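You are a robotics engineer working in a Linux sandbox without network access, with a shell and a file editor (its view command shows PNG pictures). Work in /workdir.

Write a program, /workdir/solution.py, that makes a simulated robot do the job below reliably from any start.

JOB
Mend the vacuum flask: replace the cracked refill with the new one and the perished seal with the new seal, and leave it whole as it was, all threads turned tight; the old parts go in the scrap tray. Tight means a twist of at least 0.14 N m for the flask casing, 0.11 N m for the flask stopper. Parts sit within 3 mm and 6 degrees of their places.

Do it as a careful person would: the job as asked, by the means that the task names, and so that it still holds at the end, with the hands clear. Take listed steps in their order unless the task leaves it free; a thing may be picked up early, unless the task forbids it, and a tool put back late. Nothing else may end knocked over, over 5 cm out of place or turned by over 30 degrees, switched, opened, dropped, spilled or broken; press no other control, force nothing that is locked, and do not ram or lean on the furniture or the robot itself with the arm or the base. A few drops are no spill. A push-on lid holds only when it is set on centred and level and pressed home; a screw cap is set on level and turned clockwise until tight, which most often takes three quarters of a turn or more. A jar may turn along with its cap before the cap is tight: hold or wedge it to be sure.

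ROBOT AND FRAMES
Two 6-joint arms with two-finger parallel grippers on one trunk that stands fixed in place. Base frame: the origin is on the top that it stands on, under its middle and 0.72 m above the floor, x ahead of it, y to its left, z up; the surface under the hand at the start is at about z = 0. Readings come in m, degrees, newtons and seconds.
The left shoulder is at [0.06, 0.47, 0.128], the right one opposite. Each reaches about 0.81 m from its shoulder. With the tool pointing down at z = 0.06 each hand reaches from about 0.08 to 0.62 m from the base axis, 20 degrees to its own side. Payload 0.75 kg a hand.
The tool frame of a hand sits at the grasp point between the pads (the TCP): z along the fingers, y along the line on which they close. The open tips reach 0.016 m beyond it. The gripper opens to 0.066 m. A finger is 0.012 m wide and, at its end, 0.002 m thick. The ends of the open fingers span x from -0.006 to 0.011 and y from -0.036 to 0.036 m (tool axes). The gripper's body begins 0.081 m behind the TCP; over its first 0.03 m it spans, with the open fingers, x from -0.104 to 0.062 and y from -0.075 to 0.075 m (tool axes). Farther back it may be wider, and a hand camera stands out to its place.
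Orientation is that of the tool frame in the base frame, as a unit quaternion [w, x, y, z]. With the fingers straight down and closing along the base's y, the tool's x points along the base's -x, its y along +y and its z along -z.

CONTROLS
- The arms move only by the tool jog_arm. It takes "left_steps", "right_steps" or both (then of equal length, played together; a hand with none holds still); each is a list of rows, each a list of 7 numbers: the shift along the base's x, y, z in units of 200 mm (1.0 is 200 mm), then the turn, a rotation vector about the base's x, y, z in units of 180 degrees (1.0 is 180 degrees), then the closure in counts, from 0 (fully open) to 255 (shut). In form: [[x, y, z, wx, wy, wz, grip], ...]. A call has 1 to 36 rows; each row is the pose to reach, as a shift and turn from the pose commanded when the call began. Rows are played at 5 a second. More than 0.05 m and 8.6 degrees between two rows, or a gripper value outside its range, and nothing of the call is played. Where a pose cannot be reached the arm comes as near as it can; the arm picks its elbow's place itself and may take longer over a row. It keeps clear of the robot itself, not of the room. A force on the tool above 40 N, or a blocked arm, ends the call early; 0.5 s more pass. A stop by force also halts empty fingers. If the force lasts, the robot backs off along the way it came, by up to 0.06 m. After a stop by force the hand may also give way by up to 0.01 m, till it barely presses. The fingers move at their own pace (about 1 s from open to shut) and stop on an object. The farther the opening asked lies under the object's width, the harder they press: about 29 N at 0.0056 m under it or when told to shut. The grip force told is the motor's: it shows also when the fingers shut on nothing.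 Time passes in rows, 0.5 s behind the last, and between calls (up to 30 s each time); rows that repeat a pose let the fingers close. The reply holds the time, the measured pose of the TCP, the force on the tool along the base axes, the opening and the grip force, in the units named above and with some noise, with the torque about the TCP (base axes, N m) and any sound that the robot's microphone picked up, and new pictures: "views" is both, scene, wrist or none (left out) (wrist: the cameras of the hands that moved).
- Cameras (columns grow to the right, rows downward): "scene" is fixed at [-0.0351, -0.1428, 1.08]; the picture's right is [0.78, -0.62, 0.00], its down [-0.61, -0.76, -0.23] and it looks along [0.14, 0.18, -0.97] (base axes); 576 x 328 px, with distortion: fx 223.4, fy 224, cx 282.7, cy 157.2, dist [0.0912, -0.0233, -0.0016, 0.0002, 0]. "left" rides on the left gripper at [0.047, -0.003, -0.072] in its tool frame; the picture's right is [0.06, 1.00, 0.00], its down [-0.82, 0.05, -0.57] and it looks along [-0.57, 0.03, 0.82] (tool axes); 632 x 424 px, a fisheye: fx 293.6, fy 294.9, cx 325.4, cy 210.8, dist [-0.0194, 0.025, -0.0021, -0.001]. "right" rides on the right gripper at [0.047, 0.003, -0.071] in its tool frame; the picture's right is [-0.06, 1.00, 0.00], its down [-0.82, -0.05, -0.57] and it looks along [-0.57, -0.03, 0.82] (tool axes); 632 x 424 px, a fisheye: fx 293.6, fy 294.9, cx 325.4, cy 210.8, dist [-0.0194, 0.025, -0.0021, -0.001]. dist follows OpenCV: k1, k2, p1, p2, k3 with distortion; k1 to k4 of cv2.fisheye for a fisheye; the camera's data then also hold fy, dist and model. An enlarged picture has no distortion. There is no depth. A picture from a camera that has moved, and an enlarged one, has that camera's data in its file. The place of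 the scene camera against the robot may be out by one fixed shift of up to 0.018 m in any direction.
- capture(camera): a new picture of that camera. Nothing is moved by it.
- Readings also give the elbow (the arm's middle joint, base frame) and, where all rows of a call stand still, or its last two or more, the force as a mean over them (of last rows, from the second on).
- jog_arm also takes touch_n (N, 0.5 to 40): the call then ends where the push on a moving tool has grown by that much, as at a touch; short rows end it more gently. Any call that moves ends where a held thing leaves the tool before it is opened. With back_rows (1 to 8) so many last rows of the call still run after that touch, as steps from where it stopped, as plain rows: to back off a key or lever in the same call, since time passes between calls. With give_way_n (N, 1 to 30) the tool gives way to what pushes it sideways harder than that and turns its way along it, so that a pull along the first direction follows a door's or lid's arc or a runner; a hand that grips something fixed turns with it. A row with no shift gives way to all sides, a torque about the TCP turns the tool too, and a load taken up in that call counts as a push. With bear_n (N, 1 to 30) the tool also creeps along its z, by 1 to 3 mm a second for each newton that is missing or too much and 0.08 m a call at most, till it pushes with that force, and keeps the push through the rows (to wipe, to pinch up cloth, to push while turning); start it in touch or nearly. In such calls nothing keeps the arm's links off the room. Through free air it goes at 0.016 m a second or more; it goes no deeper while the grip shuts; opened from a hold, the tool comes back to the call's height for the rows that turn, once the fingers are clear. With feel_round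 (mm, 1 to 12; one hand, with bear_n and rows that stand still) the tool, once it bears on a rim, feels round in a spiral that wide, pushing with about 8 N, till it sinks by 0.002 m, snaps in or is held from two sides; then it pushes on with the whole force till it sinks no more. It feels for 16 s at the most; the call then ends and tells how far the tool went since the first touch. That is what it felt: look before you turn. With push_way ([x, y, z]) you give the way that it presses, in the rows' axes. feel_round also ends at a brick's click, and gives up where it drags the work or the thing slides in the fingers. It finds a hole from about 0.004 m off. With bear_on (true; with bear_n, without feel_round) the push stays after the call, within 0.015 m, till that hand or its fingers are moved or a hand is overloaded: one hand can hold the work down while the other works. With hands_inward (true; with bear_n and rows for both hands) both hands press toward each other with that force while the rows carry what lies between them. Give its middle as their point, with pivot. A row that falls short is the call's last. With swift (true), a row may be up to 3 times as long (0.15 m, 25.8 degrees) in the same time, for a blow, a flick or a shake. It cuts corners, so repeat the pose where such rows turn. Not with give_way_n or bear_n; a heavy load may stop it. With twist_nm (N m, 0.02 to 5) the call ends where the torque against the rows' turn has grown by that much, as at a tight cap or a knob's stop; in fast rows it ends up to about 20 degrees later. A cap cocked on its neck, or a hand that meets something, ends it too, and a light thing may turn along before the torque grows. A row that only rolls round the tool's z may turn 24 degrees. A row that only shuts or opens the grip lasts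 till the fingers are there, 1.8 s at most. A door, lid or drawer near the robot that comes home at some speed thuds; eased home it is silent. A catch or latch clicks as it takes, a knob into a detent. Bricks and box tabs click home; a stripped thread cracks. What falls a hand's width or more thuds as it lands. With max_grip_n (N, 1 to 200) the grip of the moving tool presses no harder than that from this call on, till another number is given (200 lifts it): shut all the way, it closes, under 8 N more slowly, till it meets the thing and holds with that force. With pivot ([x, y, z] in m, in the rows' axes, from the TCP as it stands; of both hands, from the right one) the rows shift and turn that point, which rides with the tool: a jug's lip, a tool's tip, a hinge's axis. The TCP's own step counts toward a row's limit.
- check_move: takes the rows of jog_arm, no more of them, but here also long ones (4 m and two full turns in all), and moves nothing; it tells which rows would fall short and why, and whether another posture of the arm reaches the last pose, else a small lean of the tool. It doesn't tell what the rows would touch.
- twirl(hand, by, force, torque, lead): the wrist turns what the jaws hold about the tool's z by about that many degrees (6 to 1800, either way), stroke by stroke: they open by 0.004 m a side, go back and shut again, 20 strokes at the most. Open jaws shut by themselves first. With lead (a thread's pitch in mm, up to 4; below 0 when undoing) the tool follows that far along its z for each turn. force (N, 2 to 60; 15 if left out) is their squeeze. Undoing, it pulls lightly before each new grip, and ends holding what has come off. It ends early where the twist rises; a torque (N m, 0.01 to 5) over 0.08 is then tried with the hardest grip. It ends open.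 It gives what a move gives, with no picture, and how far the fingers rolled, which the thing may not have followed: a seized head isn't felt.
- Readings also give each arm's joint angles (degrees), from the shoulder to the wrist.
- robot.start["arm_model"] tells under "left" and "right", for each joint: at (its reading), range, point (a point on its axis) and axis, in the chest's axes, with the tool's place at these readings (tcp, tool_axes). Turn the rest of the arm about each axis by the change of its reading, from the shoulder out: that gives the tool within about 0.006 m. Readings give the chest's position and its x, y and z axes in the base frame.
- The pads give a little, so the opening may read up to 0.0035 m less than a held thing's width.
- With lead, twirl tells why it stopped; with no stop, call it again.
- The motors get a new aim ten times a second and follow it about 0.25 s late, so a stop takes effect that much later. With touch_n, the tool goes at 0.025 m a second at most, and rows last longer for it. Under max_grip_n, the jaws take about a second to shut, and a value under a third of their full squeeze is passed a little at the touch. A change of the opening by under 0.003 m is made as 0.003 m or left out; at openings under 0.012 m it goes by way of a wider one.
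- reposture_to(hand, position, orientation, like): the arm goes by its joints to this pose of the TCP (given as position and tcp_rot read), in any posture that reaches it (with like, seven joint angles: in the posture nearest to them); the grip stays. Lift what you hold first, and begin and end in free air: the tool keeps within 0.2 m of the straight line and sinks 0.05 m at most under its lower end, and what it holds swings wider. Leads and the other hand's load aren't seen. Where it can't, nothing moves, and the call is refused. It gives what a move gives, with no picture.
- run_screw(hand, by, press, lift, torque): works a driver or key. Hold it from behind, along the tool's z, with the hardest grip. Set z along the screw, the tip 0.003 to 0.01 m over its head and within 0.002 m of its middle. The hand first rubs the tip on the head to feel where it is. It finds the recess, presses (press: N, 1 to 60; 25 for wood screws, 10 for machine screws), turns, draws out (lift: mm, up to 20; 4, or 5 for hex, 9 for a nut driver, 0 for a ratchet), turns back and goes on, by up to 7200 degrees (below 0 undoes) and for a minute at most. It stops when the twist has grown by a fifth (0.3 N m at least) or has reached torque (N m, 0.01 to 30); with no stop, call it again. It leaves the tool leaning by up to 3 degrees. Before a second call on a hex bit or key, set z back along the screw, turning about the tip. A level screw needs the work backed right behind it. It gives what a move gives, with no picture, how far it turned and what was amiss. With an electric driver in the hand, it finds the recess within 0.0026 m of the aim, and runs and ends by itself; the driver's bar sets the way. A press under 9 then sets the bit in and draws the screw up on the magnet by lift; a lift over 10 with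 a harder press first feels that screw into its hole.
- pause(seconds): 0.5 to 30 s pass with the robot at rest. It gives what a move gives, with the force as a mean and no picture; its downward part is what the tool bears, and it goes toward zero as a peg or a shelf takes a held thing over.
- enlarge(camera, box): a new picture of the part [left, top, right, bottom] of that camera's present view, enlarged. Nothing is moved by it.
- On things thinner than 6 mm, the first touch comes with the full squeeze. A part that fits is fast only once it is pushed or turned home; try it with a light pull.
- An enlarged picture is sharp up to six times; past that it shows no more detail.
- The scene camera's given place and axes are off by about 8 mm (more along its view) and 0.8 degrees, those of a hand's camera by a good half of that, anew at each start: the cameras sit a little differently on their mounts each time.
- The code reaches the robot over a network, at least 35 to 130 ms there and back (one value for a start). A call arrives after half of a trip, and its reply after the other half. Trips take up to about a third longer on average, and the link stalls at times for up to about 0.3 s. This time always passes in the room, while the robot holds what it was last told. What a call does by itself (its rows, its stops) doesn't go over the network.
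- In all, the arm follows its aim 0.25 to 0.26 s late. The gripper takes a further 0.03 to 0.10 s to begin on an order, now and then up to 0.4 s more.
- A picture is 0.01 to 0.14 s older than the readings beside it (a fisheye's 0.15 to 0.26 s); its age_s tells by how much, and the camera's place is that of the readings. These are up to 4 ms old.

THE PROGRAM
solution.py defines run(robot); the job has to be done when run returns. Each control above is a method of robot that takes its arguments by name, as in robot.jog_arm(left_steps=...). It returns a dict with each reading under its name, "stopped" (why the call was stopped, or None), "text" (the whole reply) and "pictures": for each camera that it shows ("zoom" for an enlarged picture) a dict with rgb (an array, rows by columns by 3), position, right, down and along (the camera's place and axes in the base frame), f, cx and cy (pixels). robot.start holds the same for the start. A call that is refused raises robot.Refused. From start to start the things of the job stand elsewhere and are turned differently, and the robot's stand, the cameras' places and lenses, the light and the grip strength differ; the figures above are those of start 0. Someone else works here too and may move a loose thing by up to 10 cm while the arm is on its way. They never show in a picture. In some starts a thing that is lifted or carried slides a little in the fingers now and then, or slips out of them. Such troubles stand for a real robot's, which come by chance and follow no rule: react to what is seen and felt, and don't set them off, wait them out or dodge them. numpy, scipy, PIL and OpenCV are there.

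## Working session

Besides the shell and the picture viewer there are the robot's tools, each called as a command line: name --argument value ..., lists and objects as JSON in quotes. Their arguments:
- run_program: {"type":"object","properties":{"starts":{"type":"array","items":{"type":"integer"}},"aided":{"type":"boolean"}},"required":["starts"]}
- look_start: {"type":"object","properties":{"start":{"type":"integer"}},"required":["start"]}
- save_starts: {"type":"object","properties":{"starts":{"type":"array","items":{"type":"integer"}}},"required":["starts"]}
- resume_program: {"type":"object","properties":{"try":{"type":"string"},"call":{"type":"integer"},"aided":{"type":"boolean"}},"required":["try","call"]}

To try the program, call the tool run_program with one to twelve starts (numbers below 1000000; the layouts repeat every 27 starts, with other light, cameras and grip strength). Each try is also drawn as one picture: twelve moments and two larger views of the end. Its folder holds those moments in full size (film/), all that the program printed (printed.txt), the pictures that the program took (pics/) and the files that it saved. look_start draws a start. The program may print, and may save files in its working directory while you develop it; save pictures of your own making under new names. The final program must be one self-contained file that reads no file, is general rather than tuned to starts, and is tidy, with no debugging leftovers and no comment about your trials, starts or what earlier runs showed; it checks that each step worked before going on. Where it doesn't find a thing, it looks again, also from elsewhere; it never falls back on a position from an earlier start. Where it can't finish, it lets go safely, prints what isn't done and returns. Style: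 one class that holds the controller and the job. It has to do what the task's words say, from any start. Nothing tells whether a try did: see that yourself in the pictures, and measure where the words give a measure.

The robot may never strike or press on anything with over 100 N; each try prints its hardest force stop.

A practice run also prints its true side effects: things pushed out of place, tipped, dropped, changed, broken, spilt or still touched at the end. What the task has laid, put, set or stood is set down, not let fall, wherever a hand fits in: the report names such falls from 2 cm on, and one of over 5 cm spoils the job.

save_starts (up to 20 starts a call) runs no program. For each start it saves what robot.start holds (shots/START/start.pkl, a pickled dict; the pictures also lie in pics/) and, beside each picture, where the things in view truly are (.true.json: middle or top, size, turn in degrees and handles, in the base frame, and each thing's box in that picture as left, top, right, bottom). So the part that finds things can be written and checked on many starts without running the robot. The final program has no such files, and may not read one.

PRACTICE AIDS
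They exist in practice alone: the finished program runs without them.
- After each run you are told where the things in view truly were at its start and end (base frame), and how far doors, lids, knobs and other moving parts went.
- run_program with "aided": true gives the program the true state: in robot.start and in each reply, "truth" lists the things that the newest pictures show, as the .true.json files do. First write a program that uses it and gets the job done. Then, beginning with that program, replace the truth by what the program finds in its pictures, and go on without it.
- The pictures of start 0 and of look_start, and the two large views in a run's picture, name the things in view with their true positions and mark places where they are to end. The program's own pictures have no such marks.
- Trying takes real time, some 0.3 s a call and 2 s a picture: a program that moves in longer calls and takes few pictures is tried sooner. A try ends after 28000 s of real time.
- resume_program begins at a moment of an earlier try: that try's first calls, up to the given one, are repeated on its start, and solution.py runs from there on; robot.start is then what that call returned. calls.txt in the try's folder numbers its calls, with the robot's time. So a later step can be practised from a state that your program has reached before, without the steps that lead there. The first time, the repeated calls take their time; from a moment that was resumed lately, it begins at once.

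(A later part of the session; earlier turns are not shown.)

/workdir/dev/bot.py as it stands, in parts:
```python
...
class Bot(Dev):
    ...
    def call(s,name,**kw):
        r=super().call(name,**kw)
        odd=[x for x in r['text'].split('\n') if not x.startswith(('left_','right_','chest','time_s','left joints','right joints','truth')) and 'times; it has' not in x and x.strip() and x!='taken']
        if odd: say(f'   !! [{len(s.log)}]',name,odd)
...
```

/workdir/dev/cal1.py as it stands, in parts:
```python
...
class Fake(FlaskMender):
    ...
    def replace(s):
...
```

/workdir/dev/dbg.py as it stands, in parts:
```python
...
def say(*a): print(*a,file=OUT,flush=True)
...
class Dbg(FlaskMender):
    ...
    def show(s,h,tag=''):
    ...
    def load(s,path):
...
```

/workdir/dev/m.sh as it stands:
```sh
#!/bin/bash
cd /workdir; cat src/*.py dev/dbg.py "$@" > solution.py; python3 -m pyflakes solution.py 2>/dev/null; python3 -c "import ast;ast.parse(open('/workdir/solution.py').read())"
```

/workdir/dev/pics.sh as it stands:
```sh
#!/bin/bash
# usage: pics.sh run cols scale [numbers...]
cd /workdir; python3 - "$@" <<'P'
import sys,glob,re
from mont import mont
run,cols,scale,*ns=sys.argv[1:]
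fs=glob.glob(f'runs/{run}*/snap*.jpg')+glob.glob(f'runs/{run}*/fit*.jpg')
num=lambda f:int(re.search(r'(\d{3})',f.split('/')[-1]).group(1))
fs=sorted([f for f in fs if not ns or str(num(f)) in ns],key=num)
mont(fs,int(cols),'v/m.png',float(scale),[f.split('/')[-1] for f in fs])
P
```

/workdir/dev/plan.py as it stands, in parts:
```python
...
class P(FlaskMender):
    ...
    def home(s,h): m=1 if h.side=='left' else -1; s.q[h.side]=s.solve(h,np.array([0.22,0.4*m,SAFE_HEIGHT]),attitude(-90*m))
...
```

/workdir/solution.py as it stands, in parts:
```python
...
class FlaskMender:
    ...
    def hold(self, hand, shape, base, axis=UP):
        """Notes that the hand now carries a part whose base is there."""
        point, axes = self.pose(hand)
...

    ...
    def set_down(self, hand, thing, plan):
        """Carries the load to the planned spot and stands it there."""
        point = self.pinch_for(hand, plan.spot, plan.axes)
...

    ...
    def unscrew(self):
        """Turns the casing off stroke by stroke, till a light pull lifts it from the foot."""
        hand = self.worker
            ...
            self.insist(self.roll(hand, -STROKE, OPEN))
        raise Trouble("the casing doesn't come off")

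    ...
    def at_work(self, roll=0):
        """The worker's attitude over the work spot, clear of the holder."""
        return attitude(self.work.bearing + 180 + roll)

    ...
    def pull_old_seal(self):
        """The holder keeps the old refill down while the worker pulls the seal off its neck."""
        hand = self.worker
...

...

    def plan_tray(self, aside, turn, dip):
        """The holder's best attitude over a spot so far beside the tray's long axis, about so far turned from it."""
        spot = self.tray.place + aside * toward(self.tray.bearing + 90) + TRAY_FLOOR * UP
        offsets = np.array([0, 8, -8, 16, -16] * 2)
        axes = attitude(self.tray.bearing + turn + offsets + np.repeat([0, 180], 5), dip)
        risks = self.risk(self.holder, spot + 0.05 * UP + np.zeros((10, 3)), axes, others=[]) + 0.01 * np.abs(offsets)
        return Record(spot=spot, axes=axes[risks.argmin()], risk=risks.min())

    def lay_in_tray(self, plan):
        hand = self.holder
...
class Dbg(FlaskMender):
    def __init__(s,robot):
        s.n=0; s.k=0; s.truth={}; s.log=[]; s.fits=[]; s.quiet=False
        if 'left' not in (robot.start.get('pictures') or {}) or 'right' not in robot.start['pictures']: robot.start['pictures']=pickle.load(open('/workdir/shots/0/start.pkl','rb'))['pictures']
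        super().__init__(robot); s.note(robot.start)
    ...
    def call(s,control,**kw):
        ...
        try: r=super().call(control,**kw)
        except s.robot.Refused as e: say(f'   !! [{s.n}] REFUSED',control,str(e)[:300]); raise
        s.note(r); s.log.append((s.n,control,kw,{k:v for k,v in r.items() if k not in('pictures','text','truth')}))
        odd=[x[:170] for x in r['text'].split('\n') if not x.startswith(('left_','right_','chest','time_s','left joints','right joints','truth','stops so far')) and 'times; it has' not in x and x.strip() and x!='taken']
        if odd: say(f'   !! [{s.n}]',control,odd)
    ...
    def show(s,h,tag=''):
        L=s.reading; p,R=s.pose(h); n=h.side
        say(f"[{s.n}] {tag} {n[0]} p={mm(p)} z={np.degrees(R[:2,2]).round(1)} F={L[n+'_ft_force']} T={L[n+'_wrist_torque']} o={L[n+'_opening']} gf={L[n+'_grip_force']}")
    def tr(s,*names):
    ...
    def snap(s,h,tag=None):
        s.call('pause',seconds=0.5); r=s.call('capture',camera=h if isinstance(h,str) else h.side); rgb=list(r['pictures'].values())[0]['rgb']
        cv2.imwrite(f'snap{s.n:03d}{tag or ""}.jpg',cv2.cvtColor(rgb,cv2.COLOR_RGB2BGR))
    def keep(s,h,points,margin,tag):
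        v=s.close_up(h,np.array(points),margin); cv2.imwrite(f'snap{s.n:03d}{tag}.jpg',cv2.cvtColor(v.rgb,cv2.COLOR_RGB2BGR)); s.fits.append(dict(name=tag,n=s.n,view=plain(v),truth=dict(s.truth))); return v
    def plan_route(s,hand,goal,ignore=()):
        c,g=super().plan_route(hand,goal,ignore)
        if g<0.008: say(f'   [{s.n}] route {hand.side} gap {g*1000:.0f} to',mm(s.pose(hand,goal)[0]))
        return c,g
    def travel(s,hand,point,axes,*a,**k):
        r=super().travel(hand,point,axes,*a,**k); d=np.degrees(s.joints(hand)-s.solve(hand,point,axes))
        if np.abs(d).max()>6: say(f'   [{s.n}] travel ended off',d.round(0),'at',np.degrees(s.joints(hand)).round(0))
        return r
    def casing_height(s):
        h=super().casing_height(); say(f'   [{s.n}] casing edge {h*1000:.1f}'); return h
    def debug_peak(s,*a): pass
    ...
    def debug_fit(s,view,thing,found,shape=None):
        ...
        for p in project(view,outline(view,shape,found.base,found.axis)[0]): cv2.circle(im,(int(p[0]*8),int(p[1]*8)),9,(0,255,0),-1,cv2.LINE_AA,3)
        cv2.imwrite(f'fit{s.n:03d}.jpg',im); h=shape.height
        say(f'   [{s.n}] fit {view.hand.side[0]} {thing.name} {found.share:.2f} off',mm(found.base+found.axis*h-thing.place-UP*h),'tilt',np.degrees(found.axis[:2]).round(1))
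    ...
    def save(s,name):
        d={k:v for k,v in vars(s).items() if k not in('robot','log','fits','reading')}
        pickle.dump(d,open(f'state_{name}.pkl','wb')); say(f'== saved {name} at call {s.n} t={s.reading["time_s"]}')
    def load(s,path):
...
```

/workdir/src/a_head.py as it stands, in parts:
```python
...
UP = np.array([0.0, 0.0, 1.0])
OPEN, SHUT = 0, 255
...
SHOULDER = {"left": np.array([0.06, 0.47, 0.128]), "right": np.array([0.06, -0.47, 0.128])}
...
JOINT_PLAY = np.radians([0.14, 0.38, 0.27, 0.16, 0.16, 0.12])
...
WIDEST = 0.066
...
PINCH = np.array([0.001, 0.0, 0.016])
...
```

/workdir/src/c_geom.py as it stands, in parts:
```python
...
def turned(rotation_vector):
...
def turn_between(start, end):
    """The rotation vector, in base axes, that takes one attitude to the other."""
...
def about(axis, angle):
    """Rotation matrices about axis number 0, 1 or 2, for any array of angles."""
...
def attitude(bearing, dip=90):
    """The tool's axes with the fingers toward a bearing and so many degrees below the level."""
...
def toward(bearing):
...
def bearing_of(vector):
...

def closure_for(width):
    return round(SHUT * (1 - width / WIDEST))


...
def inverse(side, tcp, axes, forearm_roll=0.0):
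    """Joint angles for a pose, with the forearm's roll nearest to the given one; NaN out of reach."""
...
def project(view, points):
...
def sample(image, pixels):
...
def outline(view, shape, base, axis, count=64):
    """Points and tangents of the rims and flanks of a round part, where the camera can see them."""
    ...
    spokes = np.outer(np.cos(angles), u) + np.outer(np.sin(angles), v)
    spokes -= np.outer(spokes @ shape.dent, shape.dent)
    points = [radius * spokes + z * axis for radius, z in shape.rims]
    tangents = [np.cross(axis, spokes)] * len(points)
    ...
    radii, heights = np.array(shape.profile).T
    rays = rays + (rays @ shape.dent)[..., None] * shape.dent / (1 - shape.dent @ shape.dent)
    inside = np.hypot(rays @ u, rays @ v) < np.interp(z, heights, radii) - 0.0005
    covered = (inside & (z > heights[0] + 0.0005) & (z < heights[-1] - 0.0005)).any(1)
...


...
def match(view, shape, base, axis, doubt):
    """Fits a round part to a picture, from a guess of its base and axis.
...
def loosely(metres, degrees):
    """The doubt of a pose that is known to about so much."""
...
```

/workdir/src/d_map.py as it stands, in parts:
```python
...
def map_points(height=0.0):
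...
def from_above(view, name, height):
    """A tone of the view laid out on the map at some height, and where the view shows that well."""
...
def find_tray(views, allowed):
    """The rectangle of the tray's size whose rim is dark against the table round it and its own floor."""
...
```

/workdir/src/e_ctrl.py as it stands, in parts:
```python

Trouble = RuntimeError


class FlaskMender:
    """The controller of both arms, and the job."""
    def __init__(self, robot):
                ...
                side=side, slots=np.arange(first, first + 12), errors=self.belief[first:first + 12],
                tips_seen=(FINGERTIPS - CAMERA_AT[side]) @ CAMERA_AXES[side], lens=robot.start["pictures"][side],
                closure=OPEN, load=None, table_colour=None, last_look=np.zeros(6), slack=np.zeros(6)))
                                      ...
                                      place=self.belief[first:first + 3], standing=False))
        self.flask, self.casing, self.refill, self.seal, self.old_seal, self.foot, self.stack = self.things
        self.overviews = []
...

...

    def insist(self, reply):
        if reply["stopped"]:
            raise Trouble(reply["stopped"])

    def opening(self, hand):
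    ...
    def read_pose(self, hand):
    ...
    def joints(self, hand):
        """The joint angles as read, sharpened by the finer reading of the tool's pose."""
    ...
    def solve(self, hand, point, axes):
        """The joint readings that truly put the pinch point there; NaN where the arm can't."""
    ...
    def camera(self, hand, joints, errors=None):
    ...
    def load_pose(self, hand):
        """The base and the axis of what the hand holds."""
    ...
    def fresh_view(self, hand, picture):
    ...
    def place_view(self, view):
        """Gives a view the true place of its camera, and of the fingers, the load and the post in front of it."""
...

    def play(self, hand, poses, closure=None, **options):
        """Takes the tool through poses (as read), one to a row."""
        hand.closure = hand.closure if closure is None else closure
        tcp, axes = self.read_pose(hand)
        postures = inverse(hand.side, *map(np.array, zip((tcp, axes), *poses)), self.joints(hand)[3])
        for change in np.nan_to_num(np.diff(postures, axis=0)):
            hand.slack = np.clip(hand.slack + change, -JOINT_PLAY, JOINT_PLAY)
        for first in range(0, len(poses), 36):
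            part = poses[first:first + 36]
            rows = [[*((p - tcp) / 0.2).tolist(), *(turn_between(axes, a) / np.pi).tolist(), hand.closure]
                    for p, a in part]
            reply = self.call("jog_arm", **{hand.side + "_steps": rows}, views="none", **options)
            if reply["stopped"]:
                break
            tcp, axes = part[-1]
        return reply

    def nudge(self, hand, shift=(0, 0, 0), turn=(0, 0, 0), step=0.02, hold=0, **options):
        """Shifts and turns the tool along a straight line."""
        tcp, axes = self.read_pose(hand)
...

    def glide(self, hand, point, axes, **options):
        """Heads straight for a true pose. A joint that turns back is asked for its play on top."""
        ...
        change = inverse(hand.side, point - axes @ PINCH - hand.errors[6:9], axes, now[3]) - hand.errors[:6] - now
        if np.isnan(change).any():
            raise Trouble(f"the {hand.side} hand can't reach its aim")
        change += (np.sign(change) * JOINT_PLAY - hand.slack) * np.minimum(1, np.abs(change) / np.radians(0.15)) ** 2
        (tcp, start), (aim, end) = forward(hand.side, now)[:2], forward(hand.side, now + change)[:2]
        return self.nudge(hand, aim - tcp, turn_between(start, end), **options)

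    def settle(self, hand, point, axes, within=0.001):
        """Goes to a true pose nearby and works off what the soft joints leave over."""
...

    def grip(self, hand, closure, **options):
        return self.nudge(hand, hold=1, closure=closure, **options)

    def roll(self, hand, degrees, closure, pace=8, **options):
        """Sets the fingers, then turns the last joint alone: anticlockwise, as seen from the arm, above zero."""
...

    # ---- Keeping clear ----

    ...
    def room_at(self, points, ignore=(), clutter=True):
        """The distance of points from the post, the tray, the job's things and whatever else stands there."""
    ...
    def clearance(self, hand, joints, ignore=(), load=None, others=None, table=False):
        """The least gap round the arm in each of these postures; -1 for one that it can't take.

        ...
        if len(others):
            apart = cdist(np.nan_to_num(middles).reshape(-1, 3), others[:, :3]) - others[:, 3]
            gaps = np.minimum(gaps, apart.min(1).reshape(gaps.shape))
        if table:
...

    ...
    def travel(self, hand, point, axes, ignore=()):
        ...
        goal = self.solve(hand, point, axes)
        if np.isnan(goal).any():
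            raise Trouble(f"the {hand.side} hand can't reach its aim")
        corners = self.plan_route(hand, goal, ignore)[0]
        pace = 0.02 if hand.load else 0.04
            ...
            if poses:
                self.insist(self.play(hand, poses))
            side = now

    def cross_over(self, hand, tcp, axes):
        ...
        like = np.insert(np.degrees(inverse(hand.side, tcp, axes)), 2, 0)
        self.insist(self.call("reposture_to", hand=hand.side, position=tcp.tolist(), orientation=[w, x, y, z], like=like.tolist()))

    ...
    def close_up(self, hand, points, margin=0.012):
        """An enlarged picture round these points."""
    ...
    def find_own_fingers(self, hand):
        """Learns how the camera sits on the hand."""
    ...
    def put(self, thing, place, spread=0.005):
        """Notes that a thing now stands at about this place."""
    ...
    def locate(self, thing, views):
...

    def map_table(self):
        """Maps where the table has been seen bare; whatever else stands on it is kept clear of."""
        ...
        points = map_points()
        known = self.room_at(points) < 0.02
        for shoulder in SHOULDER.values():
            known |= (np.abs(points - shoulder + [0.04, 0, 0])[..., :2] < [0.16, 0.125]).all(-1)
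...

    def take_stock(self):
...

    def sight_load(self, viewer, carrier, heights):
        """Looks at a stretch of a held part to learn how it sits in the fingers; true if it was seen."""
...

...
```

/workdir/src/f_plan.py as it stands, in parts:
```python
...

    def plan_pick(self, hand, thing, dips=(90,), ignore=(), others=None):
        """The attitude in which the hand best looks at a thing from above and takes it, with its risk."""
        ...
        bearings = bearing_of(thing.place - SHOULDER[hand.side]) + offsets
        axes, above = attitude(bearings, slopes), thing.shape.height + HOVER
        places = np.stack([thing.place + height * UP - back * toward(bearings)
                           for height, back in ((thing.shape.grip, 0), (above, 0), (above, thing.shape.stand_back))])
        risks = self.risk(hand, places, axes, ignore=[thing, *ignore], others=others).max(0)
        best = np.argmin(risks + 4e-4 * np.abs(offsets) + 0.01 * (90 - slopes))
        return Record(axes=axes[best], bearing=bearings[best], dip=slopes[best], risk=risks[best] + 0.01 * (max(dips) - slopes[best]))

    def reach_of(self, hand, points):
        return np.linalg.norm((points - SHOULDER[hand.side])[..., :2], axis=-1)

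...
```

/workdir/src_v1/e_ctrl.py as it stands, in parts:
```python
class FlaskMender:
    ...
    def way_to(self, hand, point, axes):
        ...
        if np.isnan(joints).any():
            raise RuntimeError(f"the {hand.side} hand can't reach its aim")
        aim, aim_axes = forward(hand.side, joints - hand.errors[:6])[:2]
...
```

resume_program --try "038_start27" --call 473 --aided true

```text
start 27: the program ran to its end; ended at 702 s after 31 calls; force stops 1, the hardest at 49 N; side effects: vac foot is still touched; picture: runs/040_start27/film.png
truly, at the start (base frame, m): flask foot middle [0.109, -0.063, 0.018], turned -128.0 degrees; new refill middle [0.13, -0.18, 0.073], turned 154.0 degrees; new seal middle [-0.007, -0.247, 0.006], turned 104.0 degrees; flask casing middle [0.109, -0.063, 0.103], turned -128.0 degrees; flask cup middle [0.109, -0.063, 0.179], turned -128.0 degrees; scrap tray top [0.128, 0.215, 0.004], turned -118.0 degrees; leaflet middle [0.479, 0.143, 0.133], turned -79.0 degrees; scrap tray middle [0.128, 0.215, 0.015], turned -118.0 degrees; mug middle [0.55, -0.37, 0.048], turned 110.0 degrees
truly, at the end (base frame, m): flask foot middle [0.231, -0.114, 0.019], turned -147.0 degrees; flask casing middle [0.231, -0.112, 0.104], turned -53.0 degrees; flask stopper middle [0.232, -0.11, 0.183], turned -53.0 degrees; flask cup middle [0.307, -0.16, 0.024], turned -55.0 degrees; cracked refill middle [0.147, 0.232, 0.028], turned 62.0 degrees; perished seal middle [0.16, 0.034, 0.006], turned -174.0 degrees; scrap tray top [0.132, 0.213, 0.004], turned -118.0 degrees; scrap tray middle [0.132, 0.213, 0.015], turned -118.0 degrees; leaflet middle [0.479, 0.143, 0.133], turned -79.0 degrees; mug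 middle [0.55, -0.37, 0.048], turned 110.0 degrees
```

```bash
cd /workdir && cat runs/040_start27/out.txt; dev/pics.sh 040 3 0.7
```

```text
[480] cup r p=[ 232.  -109.5  181. ] z=[-0.  -0.2] F=[0.2, 0.0, 1.0] T=[0.04, -0.08, 0.03] o=0.0606 gf=32.6
[481]  r p=[ 231.3 -109.9  182.7] z=[-0.2 -0.4] F=[-0.6, -0.6, -5.3] T=[0.29, -0.33, 0.04] o=0.0606 gf=32.8
   T flask cup [0.23, -0.113, 0.181] yaw -54.0 tilt 1 [0.156, 0.206]
   !! [482] jog_arm ['heard: pop']
[482]  r p=[ 232.3 -108.7  193.1] z=[0.3 0.2] F=[-0.3, -0.5, -3.4] T=[0.01, -0.04, 0.05] o=0.0606 gf=32.6
   T flask cup [0.231, -0.111, 0.192] yaw -54.0 tilt 1 [0.167, 0.216]
   !! [493] jog_arm ['stopped in row 3 (right hand): the force on the tool passed its limit at 49 N (the readings are from after the stop); the commanded pose is now the measured one']
   T flask foot [0.231, -0.114, 0.019] yaw -147.0 tilt 2 [0.0, 0.038]
   T flask casing [0.231, -0.112, 0.104] yaw -53.0 tilt 2 [0.024, 0.184]
   T flask cup [0.307, -0.16, 0.024] yaw -55.0 tilt 0 [0.0, 0.048]
   T flask stopper [0.232, -0.11, 0.183] yaw -53.0 tilt 2 [0.169, 0.198]
{'name': 'flask stopper', 'centre': [0.232, -0.11, 0.183], 'size': [0.038, 0.038, 0.027], 'yaw': -53.0, 'tilt': 2, 'foot_top_z': [0.169, 0.198]}
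== saved x at call 504 t=701.7
```

View /workdir/v/m.png

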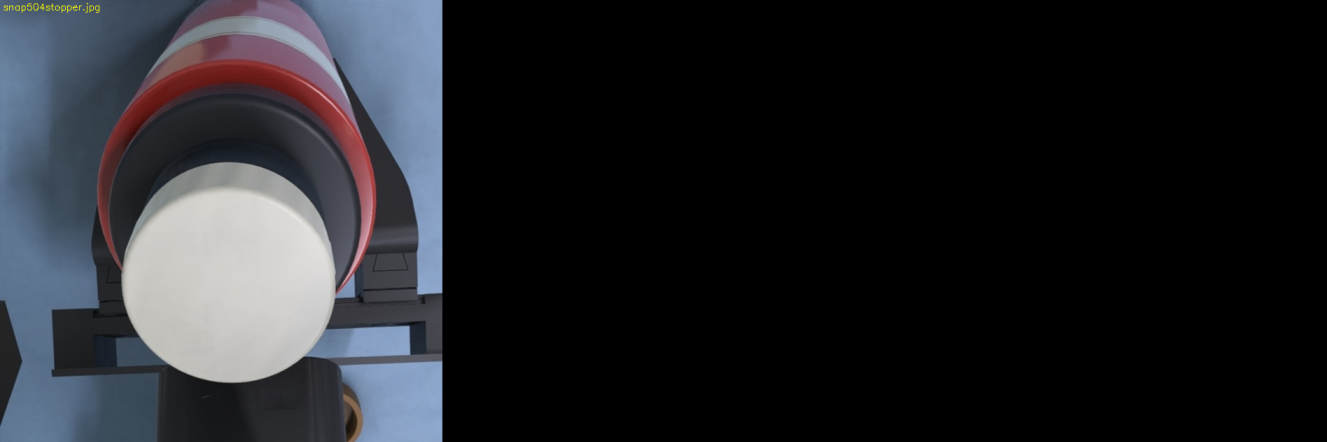

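```bash
cd /workdir && cat > dev/x6.py <<'P'
def main(s):
    s.load('/workdir/runs/040_start27/state_x.pkl')
    W,H=s.worker,s.holder
    a=s.at_work(); foot=lambda: s.load_pose(H)[0]
    def rel(tag): say(f'[{s.n}]',tag,'q6',np.degrees(s.joints(W)[5]).round(1),'Tz',s.reading['right_wrist_torque'][2],'H',s.reading['left_wrist_torque'][2],[s.truth['flask '+n]['yaw'] for n in ('stopper','casing','foot')])
    s.go_straight(W,foot()+np.array([0,0.001,0.187]),a); s.grip(W,SHUT); s.show(W)
    for k in range(16): s.roll(W,-2.5,SHUT); rel(k)
    for k in range(6): s.roll(W,2.5,SHUT); rel(k)
P
dev/m.sh dev/x6.py
```

```text
(no output)
```

resume_program --try "040_start27" --call 504 --aided true

```text
start 27: the program ran to its end; ended at 733 s after 26 calls; force stops 1, the hardest at 49 N; side effects: vac foot is still touched; vac stopper is still touched; picture: runs/041_start27/film.png
truly, at the start (base frame, m): flask foot middle [0.109, -0.063, 0.018], turned -128.0 degrees; new refill middle [0.13, -0.18, 0.073], turned 154.0 degrees; new seal middle [-0.007, -0.247, 0.006], turned 104.0 degrees; flask casing middle [0.109, -0.063, 0.103], turned -128.0 degrees; flask cup middle [0.109, -0.063, 0.179], turned -128.0 degrees; scrap tray top [0.128, 0.215, 0.004], turned -118.0 degrees; leaflet middle [0.479, 0.143, 0.133], turned -79.0 degrees; scrap tray middle [0.128, 0.215, 0.015], turned -118.0 degrees; mug middle [0.55, -0.37, 0.048], turned 110.0 degrees
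truly, at the end (base frame, m): flask foot middle [0.23, -0.114, 0.019], turned -148.0 degrees; flask casing middle [0.23, -0.113, 0.104], turned -67.0 degrees; flask stopper middle [0.23, -0.111, 0.183], turned -67.0 degrees; flask cup middle [0.307, -0.16, 0.024], turned -55.0 degrees; cracked refill middle [0.147, 0.232, 0.028], turned 62.0 degrees; perished seal middle [0.16, 0.034, 0.006], turned -174.0 degrees; scrap tray top [0.132, 0.213, 0.004], turned -118.0 degrees; scrap tray middle [0.132, 0.213, 0.015], turned -118.0 degrees; leaflet middle [0.479, 0.143, 0.133], turned -79.0 degrees; mug middle [0.55, -0.37, 0.048], turned 110.0 degrees
```

```bash
cd /workdir && cat runs/041_start27/out.txt
```

```text
[508]  r p=[ 232.6 -109.6  187.6] z=[-0.2 -0.2] F=[-0.9, -1.4, 1.1] T=[-0.15, 0.18, 0.0] o=0.0365 gf=33.0
[509] 0 q6 -36.0 Tz 0.14 H -0.12 [-55.0, -55.0, -147.0]
[510] 1 q6 -33.3 Tz 0.16 H -0.14 [-58.0, -58.0, -147.0]
[511] 2 q6 -30.9 Tz 0.14 H -0.15 [-60.0, -60.0, -147.0]
[512] 3 q6 -28.8 Tz 0.21 H -0.18 [-62.0, -62.0, -147.0]
[513] 4 q6 -26.2 Tz 0.24 H -0.22 [-65.0, -65.0, -147.0]
[514] 5 q6 -24.0 Tz 0.27 H -0.22 [-67.0, -67.0, -147.0]
[515] 6 q6 -21.4 Tz 0.25 H -0.22 [-70.0, -69.0, -147.0]
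[516] 7 q6 -19.0 Tz 0.27 H -0.27 [-72.0, -72.0, -147.0]
[517] 8 q6 -16.7 Tz 0.25 H -0.23 [-74.0, -74.0, -147.0]
[518] 9 q6 -15.4 Tz 0.52 H -0.43 [-74.0, -74.0, -147.0]
[519] 10 q6 -12.6 Tz 0.47 H -0.42 [-74.0, -74.0, -148.0]
[520] 11 q6 -11.0 Tz 0.51 H -0.5 [-74.0, -74.0, -148.0]
[521] 12 q6 -8.5 Tz 0.62 H -0.56 [-75.0, -74.0, -148.0]
[522] 13 q6 -6.4 Tz 0.7 H -0.62 [-75.0, -74.0, -148.0]
[523] 14 q6 -4.5 Tz 0.81 H -0.69 [-75.0, -75.0, -148.0]
[524] 15 q6 -1.5 Tz 0.67 H -0.61 [-75.0, -75.0, -148.0]
[525] 0 q6 -1.8 Tz 0.42 H -0.44 [-75.0, -75.0, -148.0]
[526] 1 q6 -1.9 Tz 0.08 H -0.11 [-75.0, -74.0, -148.0]
[527] 2 q6 -2.6 Tz -0.29 H 0.2 [-74.0, -74.0, -148.0]
[528] 3 q6 -5.2 Tz -0.31 H 0.22 [-72.0, -72.0, -148.0]
[529] 4 q6 -8.0 Tz -0.26 H 0.16 [-69.0, -70.0, -148.0]
[530] 5 q6 -10.5 Tz -0.27 H 0.21 [-67.0, -67.0, -148.0]
```

```bash
cd /workdir && rm -rf src_v2 && cp -r src src_v2 && cat > src/b_parts.py <<'P'

# ---- The parts ----


def round_part(profile, rims, flanks=(), marks=(), grip=0.0, squeeze=200, by_wall=False):
    """A turned part, measured from the middle of its base.

    profile: its outer (radius, height) from the base up; rims: (radius, height) of its visible edges;
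    flanks: (radius, from, to) of its straight sides; marks: (tone, height, ring, other ring), where
    the first ring of radii has more of that tone than the other one when it is seen from above.
    It is taken from above at the height grip: across its body or, as a seal stays round so, by its wall.
    """
    radius = max(radius for radius, _ in profile)
    return Record(profile=profile, rims=rims, flanks=flanks, marks=marks, radius=radius, height=profile[-1][1],
                  grip=grip, squeeze=squeeze, aside=np.array([0, 0.0155, 0.005]) * by_wall,
                  gape=0.022 if by_wall else WIDEST, stand_back=0.03 if profile[-1][0] > 0.03 else 0.0,
                  widths=(0.0015, 0.014) if by_wall else (2 * radius - 0.005, 2 * radius + 0.002))


def ring_seal(colour):
    marks = [(colour, 0.012, (0.013, 0.019), other) for other in ((0, 0.009), (0.023, 0.03))]
    return round_part([(0.0205, 0), (0.0205, 0.012)], [(0.0205, 0), (0.0203, 0.0118), (0.0115, 0.012)],
                      marks=marks, grip=0.012, squeeze=15, by_wall=True)


NEW_SEAL, OLD_SEAL = ring_seal("pale"), ring_seal("red")
REFILL = round_part(
    [(0.0235, 0), (0.0235, 0.116), (0.0145, 0.131), (0.0145, 0.1405), (0.0155, 0.141), (0.0155, 0.145)],
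    [(0.0233, 0.005), (0.0233, 0.1155), (0.0156, 0.1443), (0.0122, 0.144)], [(0.0232, 0.005, 0.113)],
    [("light", 0.145, (0.012, 0.016), (0, 0.01)), ("light", 0.145, (0.018, 0.03), (0, 0.01))], grip=0.09, squeeze=20)
# The casing keeps its stopper and its cup on throughout.
CASING = round_part(
    [(0.031, 0), (0.031, 0.179)],
    [(0.031, 0.0003), (0.031, 0.07), (0.031, 0.1), (0.031, 0.131), (0.0307, 0.1787)], [(0.031, 0.001, 0.176)],
    [("red", 0.006, (0, 0.031), (0.045, 0.06)), ("pale", 0.179, (0, 0.03), (0.04, 0.055))], grip=0.111)

# The flask at each stage: whole, without its casing, without the seal as well, and its foot alone.
FLASK = round_part(
    [(0.031, 0), (0.031, 0.203)],
    [(0.0312, 0.0005), (0.031, 0.024), (0.031, 0.094), (0.031, 0.124), (0.031, 0.155), (0.0307, 0.2027)],
    [(0.0312, 0.001, 0.023), (0.031, 0.025, 0.2)],
    [("red", 0.03, (0, 0.031), (0.045, 0.06)), ("pale", 0.203, (0, 0.03), (0.04, 0.055))], grip=0.135)
BODY = [(0.031, 0), (0.031, 0.024), (0.0265, 0.0245), (0.0265, 0.036), (0.0235, 0.0365), (0.0235, 0.128), (0.0145, 0.143)]
SEALED = round_part(
    BODY + [(0.0145, 0.149), (0.0205, 0.1495), (0.0205, 0.161)],
    [(0.0306, 0.024), (0.0235, 0.1275), (0.0205, 0.149), (0.0203, 0.1608), (0.0115, 0.161)], [(0.0235, 0.04, 0.126)],
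    [("light", 0.161, ring, (0, 0.01)) for ring in ((0.013, 0.019), (0.022, 0.03))], grip=0.161, by_wall=True)
UNSEALED = round_part(
    BODY + [(0.0145, 0.1525), (0.0155, 0.153), (0.0155, 0.157)],
    [(0.0233, 0.1275), (0.0156, 0.1563), (0.0122, 0.156)], [(0.0232, 0.04, 0.125)],
    [("light", 0.157, ring, (0, 0.01)) for ring in ((0.012, 0.016), (0.018, 0.03))], grip=0.157, by_wall=True)
FOOT = round_part(
    [(0.029, 0), (0.031, 0.002), (0.031, 0.024), (0.0269, 0.0245), (0.0269, 0.036)],
    [(0.029, 0.0002), (0.0306, 0.024), (0.0261, 0.0357), (0.0245, 0.036)], [(0.0311, 0.003, 0.022), (0.0269, 0.025, 0.034)],
    [("light", 0.024, (0.04, 0.055), (0, 0.029))], grip=0.01)
# Heights over the base of the foot.
SOCKET_FLOOR, THREAD_START, SEAL_SEAT = 0.012, 0.03, 0.149

THINGS = [("flask", FLASK), ("casing", CASING), ("new refill", REFILL), ("new seal", NEW_SEAL),
          ("cracked refill", REFILL), ("perished seal", OLD_SEAL)]
TRAY_SIZE, TRAY_RIM, TRAY_FLOOR = np.array([0.23, 0.15]), 0.03, 0.004

# ---- The room ----

MAP_CORNER, MAP_CELL, MAP_SHAPE = np.array([-0.35, -0.65]), 0.0025, (380, 520)
CLUTTER_HEIGHT, SAFE_HEIGHT = 0.27, 0.32
# Where the left hand looks from (x, y, bearing, dip); the right hand's stations mirror these.
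STATIONS = [(0.14, 0.11, -90, 72), (0.14, 0.15, -90, 90), (0.05, 0.24, -20, 95), (0.14, 0.27, -90, 90),
            (0.28, 0.22, 0, 88), (0.22, 0.4, -90, 90)]
MORE_STATIONS = [(0.1, 0.33, -60, 90), (0.2, 0.13, -40, 90), (0.3, 0.35, -130, 90), (0.12, 0.2, -130, 85)]

# ---- The job ----

HOVER, LIFTED = 0.015, 0.29
ANY_DIP = (90, 75, 60, 50)
MOVING_RISK = 0.7
# How the holder takes a part of the flask from the side.
FOOT_HOLD = Record(shape=FOOT, base=0.0, height=0.013, dip=30, past=0.004)
REFILL_HOLD = Record(shape=REFILL, base=SOCKET_FLOOR, height=0.08, dip=10, past=0.004)
# Degrees that the casing turns with each grip, and the twist (N m) at which it is taken to be home.
STROKE, HOME_TWIST = 70, 0.38
P
python3 - <<'P'
p='src/c_geom.py'; t=open(p).read()
t=t.replace("    spokes -= np.outer(spokes @ shape.dent, shape.dent)\n","")
t=t.replace("    rays = rays + (rays @ shape.dent)[..., None] * shape.dent / (1 - shape.dent @ shape.dent)\n","")
t=t.replace('''def closure_for(width):''','''def apart(one, other):
    """The distance between places in plan."""
    return np.linalg.norm((one - other)[..., :2], axis=-1)


def closure_for(width):''')
open(p,'w').write(t)

p='src/e_ctrl.py'; t=open(p).read()
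t=t.replace("\nTrouble = RuntimeError\n\n","\n")
t=t.replace("Trouble(","RuntimeError(")
t=t.replace("self.flask, self.casing, self.refill, self.seal, self.old_seal, self.foot, self.stack = self.things","self.flask, self.casing, self.refill, self.seal, self.old_refill, self.old_seal = self.things")
t=t.replace('''    def insist(self, reply):
        if reply["stopped"]:
            raise RuntimeError(reply["stopped"])
''','''    @staticmethod
    def require(condition, complaint):
        if not condition:
            raise RuntimeError(complaint)
''')
old=t[t.index("    def play("):t.index("    def nudge(")]
new='''    def play(self, hand, poses, closure=None, **options):
        """Sets the fingers and takes the tool through poses (as read), one to a row; true if a twist ended that."""
        tcp, axes = self.read_pose(hand)
        if closure is not None:
            hand.closure, poses = closure, [(tcp, axes), *poses]
        postures = inverse(hand.side, *map(np.array, zip((tcp, axes), *poses)), self.joints(hand)[3])
        for change in np.nan_to_num(np.diff(postures, axis=0)):
            hand.slack = np.clip(hand.slack + change, -JOINT_PLAY, JOINT_PLAY)
        for first in range(0, len(poses), 36):
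            part = poses[first:first + 36]
            rows = [[*((p - tcp) / 0.2).tolist(), *(turn_between(axes, a) / np.pi).tolist(), hand.closure] for p, a in part]
            stopped = self.call("jog_arm", **{hand.side + "_steps": rows}, views="none", **options)["stopped"]
            if stopped:
                self.require("torque grew" in stopped, stopped)
                return True
            tcp, axes = part[-1]
        return False

'''
t=t.replace(old,new)
old=t[t.index("    def nudge("):t.index("    def glide(")]
new='''    def nudge(self, hand, shift, turn=(0, 0, 0), step=0.02):
        """Shifts and turns the tool along a straight line; returns both as one vector."""
        tcp, axes = self.read_pose(hand)
        shift, turn = np.array(shift, float), np.array(turn, float)
        count = int(max(np.linalg.norm(shift) / step, np.linalg.norm(turn) / 0.12)) + 1
        self.play(hand, [(tcp + shift * k / count, turned(turn * k / count) @ axes) for k in range(1, count + 1)])
        return np.r_[shift, turn]

'''
t=t.replace(old,new)
t=t.replace("def glide(self, hand, point, axes, **options):","def glide(self, hand, point, axes, step=0.02):").replace("turn_between(start, end), **options)","turn_between(start, end), step)")
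t=t.replace('''        if np.isnan(change).any():
            raise RuntimeError(f"the {hand.side} hand can't reach its aim")
''','''        self.require(np.isfinite(change).all(), f"the {hand.side} hand can't reach its aim")
''')
t=t.replace('''        if np.isnan(goal).any():
            raise RuntimeError(f"the {hand.side} hand can't reach its aim")
''','''        self.require(np.isfinite(goal).all(), f"the {hand.side} hand can't reach its aim")
''')
old=t[t.index("    def grip(self"):t.index("    # ---- Keeping clear")]
new='''    def go_straight(self, hand, point, axes, within=0.001, step=0.02):
        """A straight way in short stretches, each of which corrects the last one's drift."""
        start = self.pose(hand)[0]
        count = int(np.linalg.norm(point - start) / step) + 1
        for k in range(1, count + 1):
            self.glide(hand, start + (point - start) * k / count, axes, step / 3)
        self.settle(hand, point, axes, within)

    def rise(self, hand, height):
        """Takes the pinch straight up to a height, unless it is there already."""
        point, axes = self.pose(hand)
        if point[2] < height - 0.004:
            self.go_straight(hand, np.r_[point[:2], height], axes, 0.004, 0.03)

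    def push_down(self, hand, point, axes, force=4, step=0.003):
        """Lowers the pinch toward a point; true if it bears on something with that force first. It then eases off."""
        free, stalls, strain = 3.0, 0, np.zeros(6)
        while self.pose(hand)[0][2] > point[2] + 0.0005:
            height = self.pose(hand)[0][2]
            strain += self.glide(hand, np.r_[point[:2], height - step], axes)
            push = self.reading[hand.side + "_ft_force"][2]
            if height - self.pose(hand)[0][2] > step / 2 and push < free + 4:
                free, stalls, strain = push, 0, np.zeros(6)
                continue
            stalls += 1
            if stalls > 1 and (push - free > force or push > 33 or stalls > 4 + force / 2):
                self.nudge(hand, -0.8 * strain[:3], -0.8 * strain[3:], 0.005)
                return True
        return False

    def grip(self, hand, width, force=200):
        """Opens the fingers to a width or, with none, shuts them on what is between them."""
        self.play(hand, [self.read_pose(hand)], closure_for(width), max_grip_n=force)

    def roll(self, hand, degrees, **options):
        """Grips hard and turns the last joint alone, anticlockwise above zero; true if a twist ended that."""
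        tcp, axes = self.read_pose(hand)
        angles = np.radians(np.r_[np.linspace(0, degrees, int(abs(degrees) / 6) + 2)[1:], degrees])
        return self.play(hand, [(tcp, axes @ about(2, -angle)) for angle in angles], SHUT, max_grip_n=200, **options)

'''
t=t.replace(old,new)
t=t.replace("self.insist(self.play(hand, poses))","self.play(hand, poses)")
t=t.replace('''        self.insist(self.call("reposture_to", hand=hand.side, position=tcp.tolist(), orientation=[w, x, y, z], like=like.tolist()))''','''        reply = self.call("reposture_to", hand=hand.side, position=tcp.tolist(), orientation=[w, x, y, z], like=like.tolist())
        self.require(not reply["stopped"], reply["stopped"])''')
t=t.replace("apart = cdist(","gaps_between = cdist(").replace("apart.min(1)","gaps_between.min(1)")
t=t.replace('''        known = self.room_at(points) < 0.02
''','''        known = (self.room_at(points) < 0.02) | self.behind_flask()
''')
t=t.replace('''    def map_table(self):''','''    def behind_flask(self):
        """The cells of the map that the overviews would show, were the flask not in the way."""
        hidden, shown = np.zeros((2,) + MAP_SHAPE, bool)
        points = map_points()
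        for view in self.overviews if self.flask.standing else ():
            rays = points + (view.eye - points) * np.linspace(0, FLASK.height / view.eye[2], 8)[:, None, None, None]
            seen, blocked = from_above(view, "table", 0.0)[1], apart(rays, self.flask.place).min(0) < FLASK.radius + 0.015
            hidden, shown = hidden | seen & blocked, shown | seen & ~blocked
        return hidden & ~shown

    def map_table(self):''')
old=t[t.index("    def sight_load("):]
new='''    def sight_load(self, viewer, carrier, length):
        """Looks at the lower end of a held part to learn how it sits in the fingers; true if it was seen."""
        load, (base, axis) = carrier.load, self.load_pose(carrier)
        view = self.close_up(viewer, base + np.outer([-0.008, length], axis), load.shape.radius + 0.008)
        if viewer is carrier:
            view.screens.pop()
        for spread in (0.002, 0.006):
            found = match(view, load.shape, *self.load_pose(carrier), loosely(spread, 700 * spread))
            self.debug_load(view, carrier, found)
            if found.share > 0.65:
                self.hold(carrier, load.thing, found.base, found.axis)
                return True
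        return False

    def casing_height(self):
        """How high over the base of the held foot the holder's camera shows the red of the casing to begin."""
        view = self.close_up(self.holder, self.held_foot() + np.outer([0.01, 0.05], UP), 0.035)
        base, heights = self.held_foot(), np.arange(0.012, 0.05, 0.0001)
        wall = base + CASING.radius * toward(bearing_of(view.eye - base) + np.arange(-30, 31, 3))[:, None] + np.outer(heights, UP)
        red, green, _ = np.moveaxis(sample(view.rgb.astype(np.float32), project(view, wall)), -1, 0)
        redness = np.median(red - green, 0)
        return heights[np.cumsum(max(0.4 * redness.max(), 8) - redness).argmax()]

    def overview(self, hand):
        self.call("pause", seconds=0.5)
        return self.fresh_view(hand, self.call("capture", camera=hand.side)["pictures"][hand.side])

    def survey(self, hand, stations):
        """Takes a picture from each station that the hand is free to go to."""
        mirror, views = 1 if hand.side == "left" else -1, []
        for x, y, bearing, dip in stations:
            pose = np.array([x, y * mirror, SAFE_HEIGHT]), attitude(bearing * mirror, dip)
            if self.clearance(hand, self.solve(hand, *pose)) > 0.01:
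                self.travel(hand, *pose)
                views.append(self.overview(hand))
        return views

    def search(self, hand, thing):
        """Looks for a thing that is not where it was: from round its last place, then from farther off."""
        print(f"Looking for the {thing.name}.")
        self.rise(hand, thing.shape.height + 0.04)
        thing.standing, views = False, []
        bearings = bearing_of(thing.place - SHOULDER[hand.side]) + np.arange(-120, 121, 15)
        points, axes = thing.place * [1, 1, 0] + SAFE_HEIGHT * UP - 0.1 * toward(bearings), attitude(bearings)
        risks = self.risk(hand, points, axes) + 0.001 * np.abs(bearings - bearings.mean())
        while len(views) < 3 and risks.min() < 1:
            best = risks.argmin()
            self.travel(hand, points[best], axes[best])
            views.append(self.overview(hand))
            risks[np.abs(bearings - bearings[best]) < 50] = np.inf
        for stations in ([], STATIONS, MORE_STATIONS):
            views += self.survey(hand, stations)
            if views and self.locate(thing, views):
                return
        raise RuntimeError(f"the {thing.name} can't be found")
'''
t=t.replace(old,new)
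open(p,'w').write(t)

p='src/f_plan.py'; t=open(p).read()
t=t.replace('''        axes, above = attitude(bearings, slopes), thing.shape.height + HOVER
        places = np.stack([thing.place + height * UP - back * toward(bearings)
                           for height, back in ((thing.shape.grip, 0), (above, 0), (above, thing.shape.stand_back))])
        risks = self.risk(hand, places, axes, ignore=[thing, *ignore], others=others).max(0)
''','''        axes = attitude(bearings, slopes)
        risks = self.risk(hand, np.stack(self.way_in(thing, axes)), axes, ignore=[thing, *ignore], others=others).max(0)
''')
t=t.replace("Record(axes=axes[best], bearing=bearings[best], dip","Record(axes=axes[best], dip")
t=t.replace('''    def plan_pick(''','''    @staticmethod
    def way_in(thing, axes):
        """The places of the pinch for a first look at a standing thing, for a close one, and for the grip."""
        shape = thing.shape
        grip = thing.place + UP * shape.grip + axes @ shape.aside
        over = grip + UP * (shape.height - shape.grip + shape.aside[2] + HOVER)
        return over + 0.015 * UP + shape.stand_back * np.cross(UP, axes[..., 1]), over, grip

    def plan_pick(''')
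t=t.replace("return np.linalg.norm((points - SHOULDER[hand.side])[..., :2], axis=-1)","return apart(points, SHOULDER[hand.side])")
t+='''
    def plan_tray(self, aside, turn, dip):
        """The holder's best attitude over a spot so far beside the tray's long axis, about so far turned from it."""
        spot = self.tray.place + aside * toward(self.tray.bearing + 90) + TRAY_FLOOR * UP
        offsets = np.array([0, 8, -8, 16, -16] * 2)
        axes = attitude(self.tray.bearing + turn + offsets + np.repeat([0, 180], 5), dip)
        risks = self.risk(self.holder, spot + 0.05 * UP + np.zeros((10, 3)), axes, others=[]) + 0.01 * np.abs(offsets)
        return Record(spot=spot, axes=axes[risks.argmin()], risk=risks.min())
'''
open(p,'w').write(t)
P
cat > src/g_skills.py <<'P'

    # ---- Handling ----

    def hold(self, hand, thing, base, axis=UP, shape=None):
        """Notes that the hand now carries a part whose base is there."""
        shape, (point, axes) = shape or thing.shape, self.pose(hand)
        heights = np.linspace(min(shape.radius, shape.height / 2), max(shape.height - shape.radius, shape.height / 2), 5)
        middles = (base + np.outer(heights, axis) - point) @ axes + PINCH
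        hand.load = Record(thing=thing, shape=shape, base=(base - point) @ axes, axis=axis @ axes,
                           balls=np.column_stack([middles, [shape.radius] * 5]))

    def feels(self, hand, shape):
        """Whether the fingers are shut on something as wide as this part."""
        return hand.closure == SHUT and shape.widths[0] < self.opening(hand) < shape.widths[1]

    def carries(self, hand, thing):
        return hand.load is not None and hand.load.thing is thing

    def held_foot(self):
        return self.load_pose(self.holder)[0]

    def upright(self, hand, base, axes):
        """The hand's pose, in about this attitude, that has the load upright with its base at a place."""
        axes = turned(np.cross(axes @ hand.load.axis, UP)) @ axes
        return base - axes @ hand.load.base, axes

    def at_work(self, roll=0):
        """The worker's attitude over the work spot, clear of the holder."""
        return attitude(self.work.bearing + 180 + roll)

    def park(self, hand):
        mirror = 1 if hand.side == "left" else -1
        self.travel(hand, np.array([0.22, 0.4 * mirror, SAFE_HEIGHT]), attitude(-90 * mirror))

    def find(self, hand, thing, axes=None):
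        """Brings the hand over a standing thing and measures its place; one that is not there is searched for."""
        for _ in range(3):
            if thing.standing:
                facing = self.plan_pick(hand, thing, ANY_DIP).axes if axes is None else axes
                self.travel(hand, self.way_in(thing, facing)[0], facing)
                if self.measure(hand, thing):
                    return
            self.search(hand, thing)
        raise RuntimeError(f"the {thing.name} can't be made out")

    def reach_round(self, hand, thing, axes):
        """Takes the open fingers from over a thing that was just found down to where they grip it."""
        self.travel(hand, self.way_in(thing, axes)[0], axes)
        self.settle(hand, self.way_in(thing, axes)[1], axes, 0.0015)
        self.require(self.measure(hand, thing), f"the {thing.name} is no longer in its place")
        self.grip(hand, thing.shape.gape)
        self.settle(hand, self.way_in(thing, axes)[1], axes)
        self.go_straight(hand, self.way_in(thing, axes)[2], axes, step=0.01 if thing.shape.aside.any() else 0.02)

    def pick(self, hand, thing, dips=(90,)):
        """Takes a thing that was just found from above and lifts it a little; tells the dip of the fingers."""
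        plan = self.plan_pick(hand, thing, dips)
        self.require(plan.risk < 6, f"there is no room to take the {thing.name}")
        self.reach_round(hand, thing, plan.axes)
        self.grip(hand, 0, thing.shape.squeeze)
        self.require(self.feels(hand, thing.shape), f"the fingers missed the {thing.name}")
        self.hold(hand, thing, thing.place)
        thing.standing = False
        self.rise(hand, self.pose(hand)[0][2] + 0.02)
        return plan.dip

    def let_go(self, hand, width=None):
        """Opens the fingers and takes them up clear of the load."""
        load, (base, axis) = hand.load, self.load_pose(hand)
        self.grip(hand, width or load.shape.gape)
        hand.load = None
        self.rise(hand, base[2] + load.shape.height * max(axis[2], 0) + 0.025 + 0.05 * np.hypot(*axis[:2]))
        self.grip(hand, WIDEST)

    def set_down(self, hand, plan):
        """Carries the load to the planned spot and stands it there."""
        thing = hand.load.thing
        point, axes = self.upright(hand, plan.spot, plan.axes)
        self.travel(hand, point + 0.025 * UP, axes)
        bears = self.push_down(hand, point - 0.006 * UP, axes)
        self.require(bears and self.feels(hand, hand.load.shape), f"the {thing.name} didn't meet the table")
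        self.put(thing, self.load_pose(hand)[0] * [1, 1, 0], 0.003)
        self.let_go(hand)

    def put_aside(self, dip=90, good=0.0):
        """The worker stands its load where it is out of the way and easily taken again."""
        hand = self.worker
        self.set_down(hand, self.choose_spot(hand, hand.load.thing, self.load_pose(hand)[0] * [1, 1, 0], dip,
                                             lambda: sum(self.waiting_risks(self.work).values()), good))

    def fetch(self, thing):
        """The worker takes a waiting part from straight above; one that stands badly for that is moved first."""
        hand = self.worker
        if not self.carries(hand, thing):
            self.find(hand, thing)
            if self.plan_pick(hand, thing).risk > self.plan_pick(hand, thing, ANY_DIP).risk + 2 * MOVING_RISK:
                self.put_aside(self.pick(hand, thing, ANY_DIP))
                self.find(hand, thing)
            self.pick(hand, thing)

    def take_from_side(self, hold, thing):
        """The holder looks at what stands on the work spot, comes in level and grips a part of it."""
        hand, flask, way = self.holder, self.flask, toward(self.work.bearing)
        axes = attitude(self.work.bearing, hold.dip)
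        if self.carries(hand, thing):
            return
        self.back_out()
        self.travel(hand, flask.place + UP * (hold.height + 0.035) - 0.075 * way, axes)
        self.require(self.measure(hand, flask), "the flask is no longer in its place")
        self.settle(hand, flask.place + UP * (hold.height + 0.006) - 0.045 * way, axes, 0.0015)
        self.require(self.measure(hand, flask), "the flask is no longer in its place")
        self.go_straight(hand, flask.place + UP * hold.height + hold.past * way, axes)
        self.grip(hand, 0, hold.shape.squeeze)
        self.require(self.feels(hand, hold.shape), f"the holder missed the {thing.name}")
        if flask.shape is FOOT:
            self.measure(hand, flask)
        self.hold(hand, thing, flask.place + UP * hold.base, shape=hold.shape)

    def back_out(self):
        """If the holder is at the flask, it opens and leaves the way it came."""
        hand = self.holder
        point, axes = self.pose(hand)
        if apart(point, self.flask.place) < 0.04 and point[2] < 0.1:
            self.grip(hand, WIDEST)
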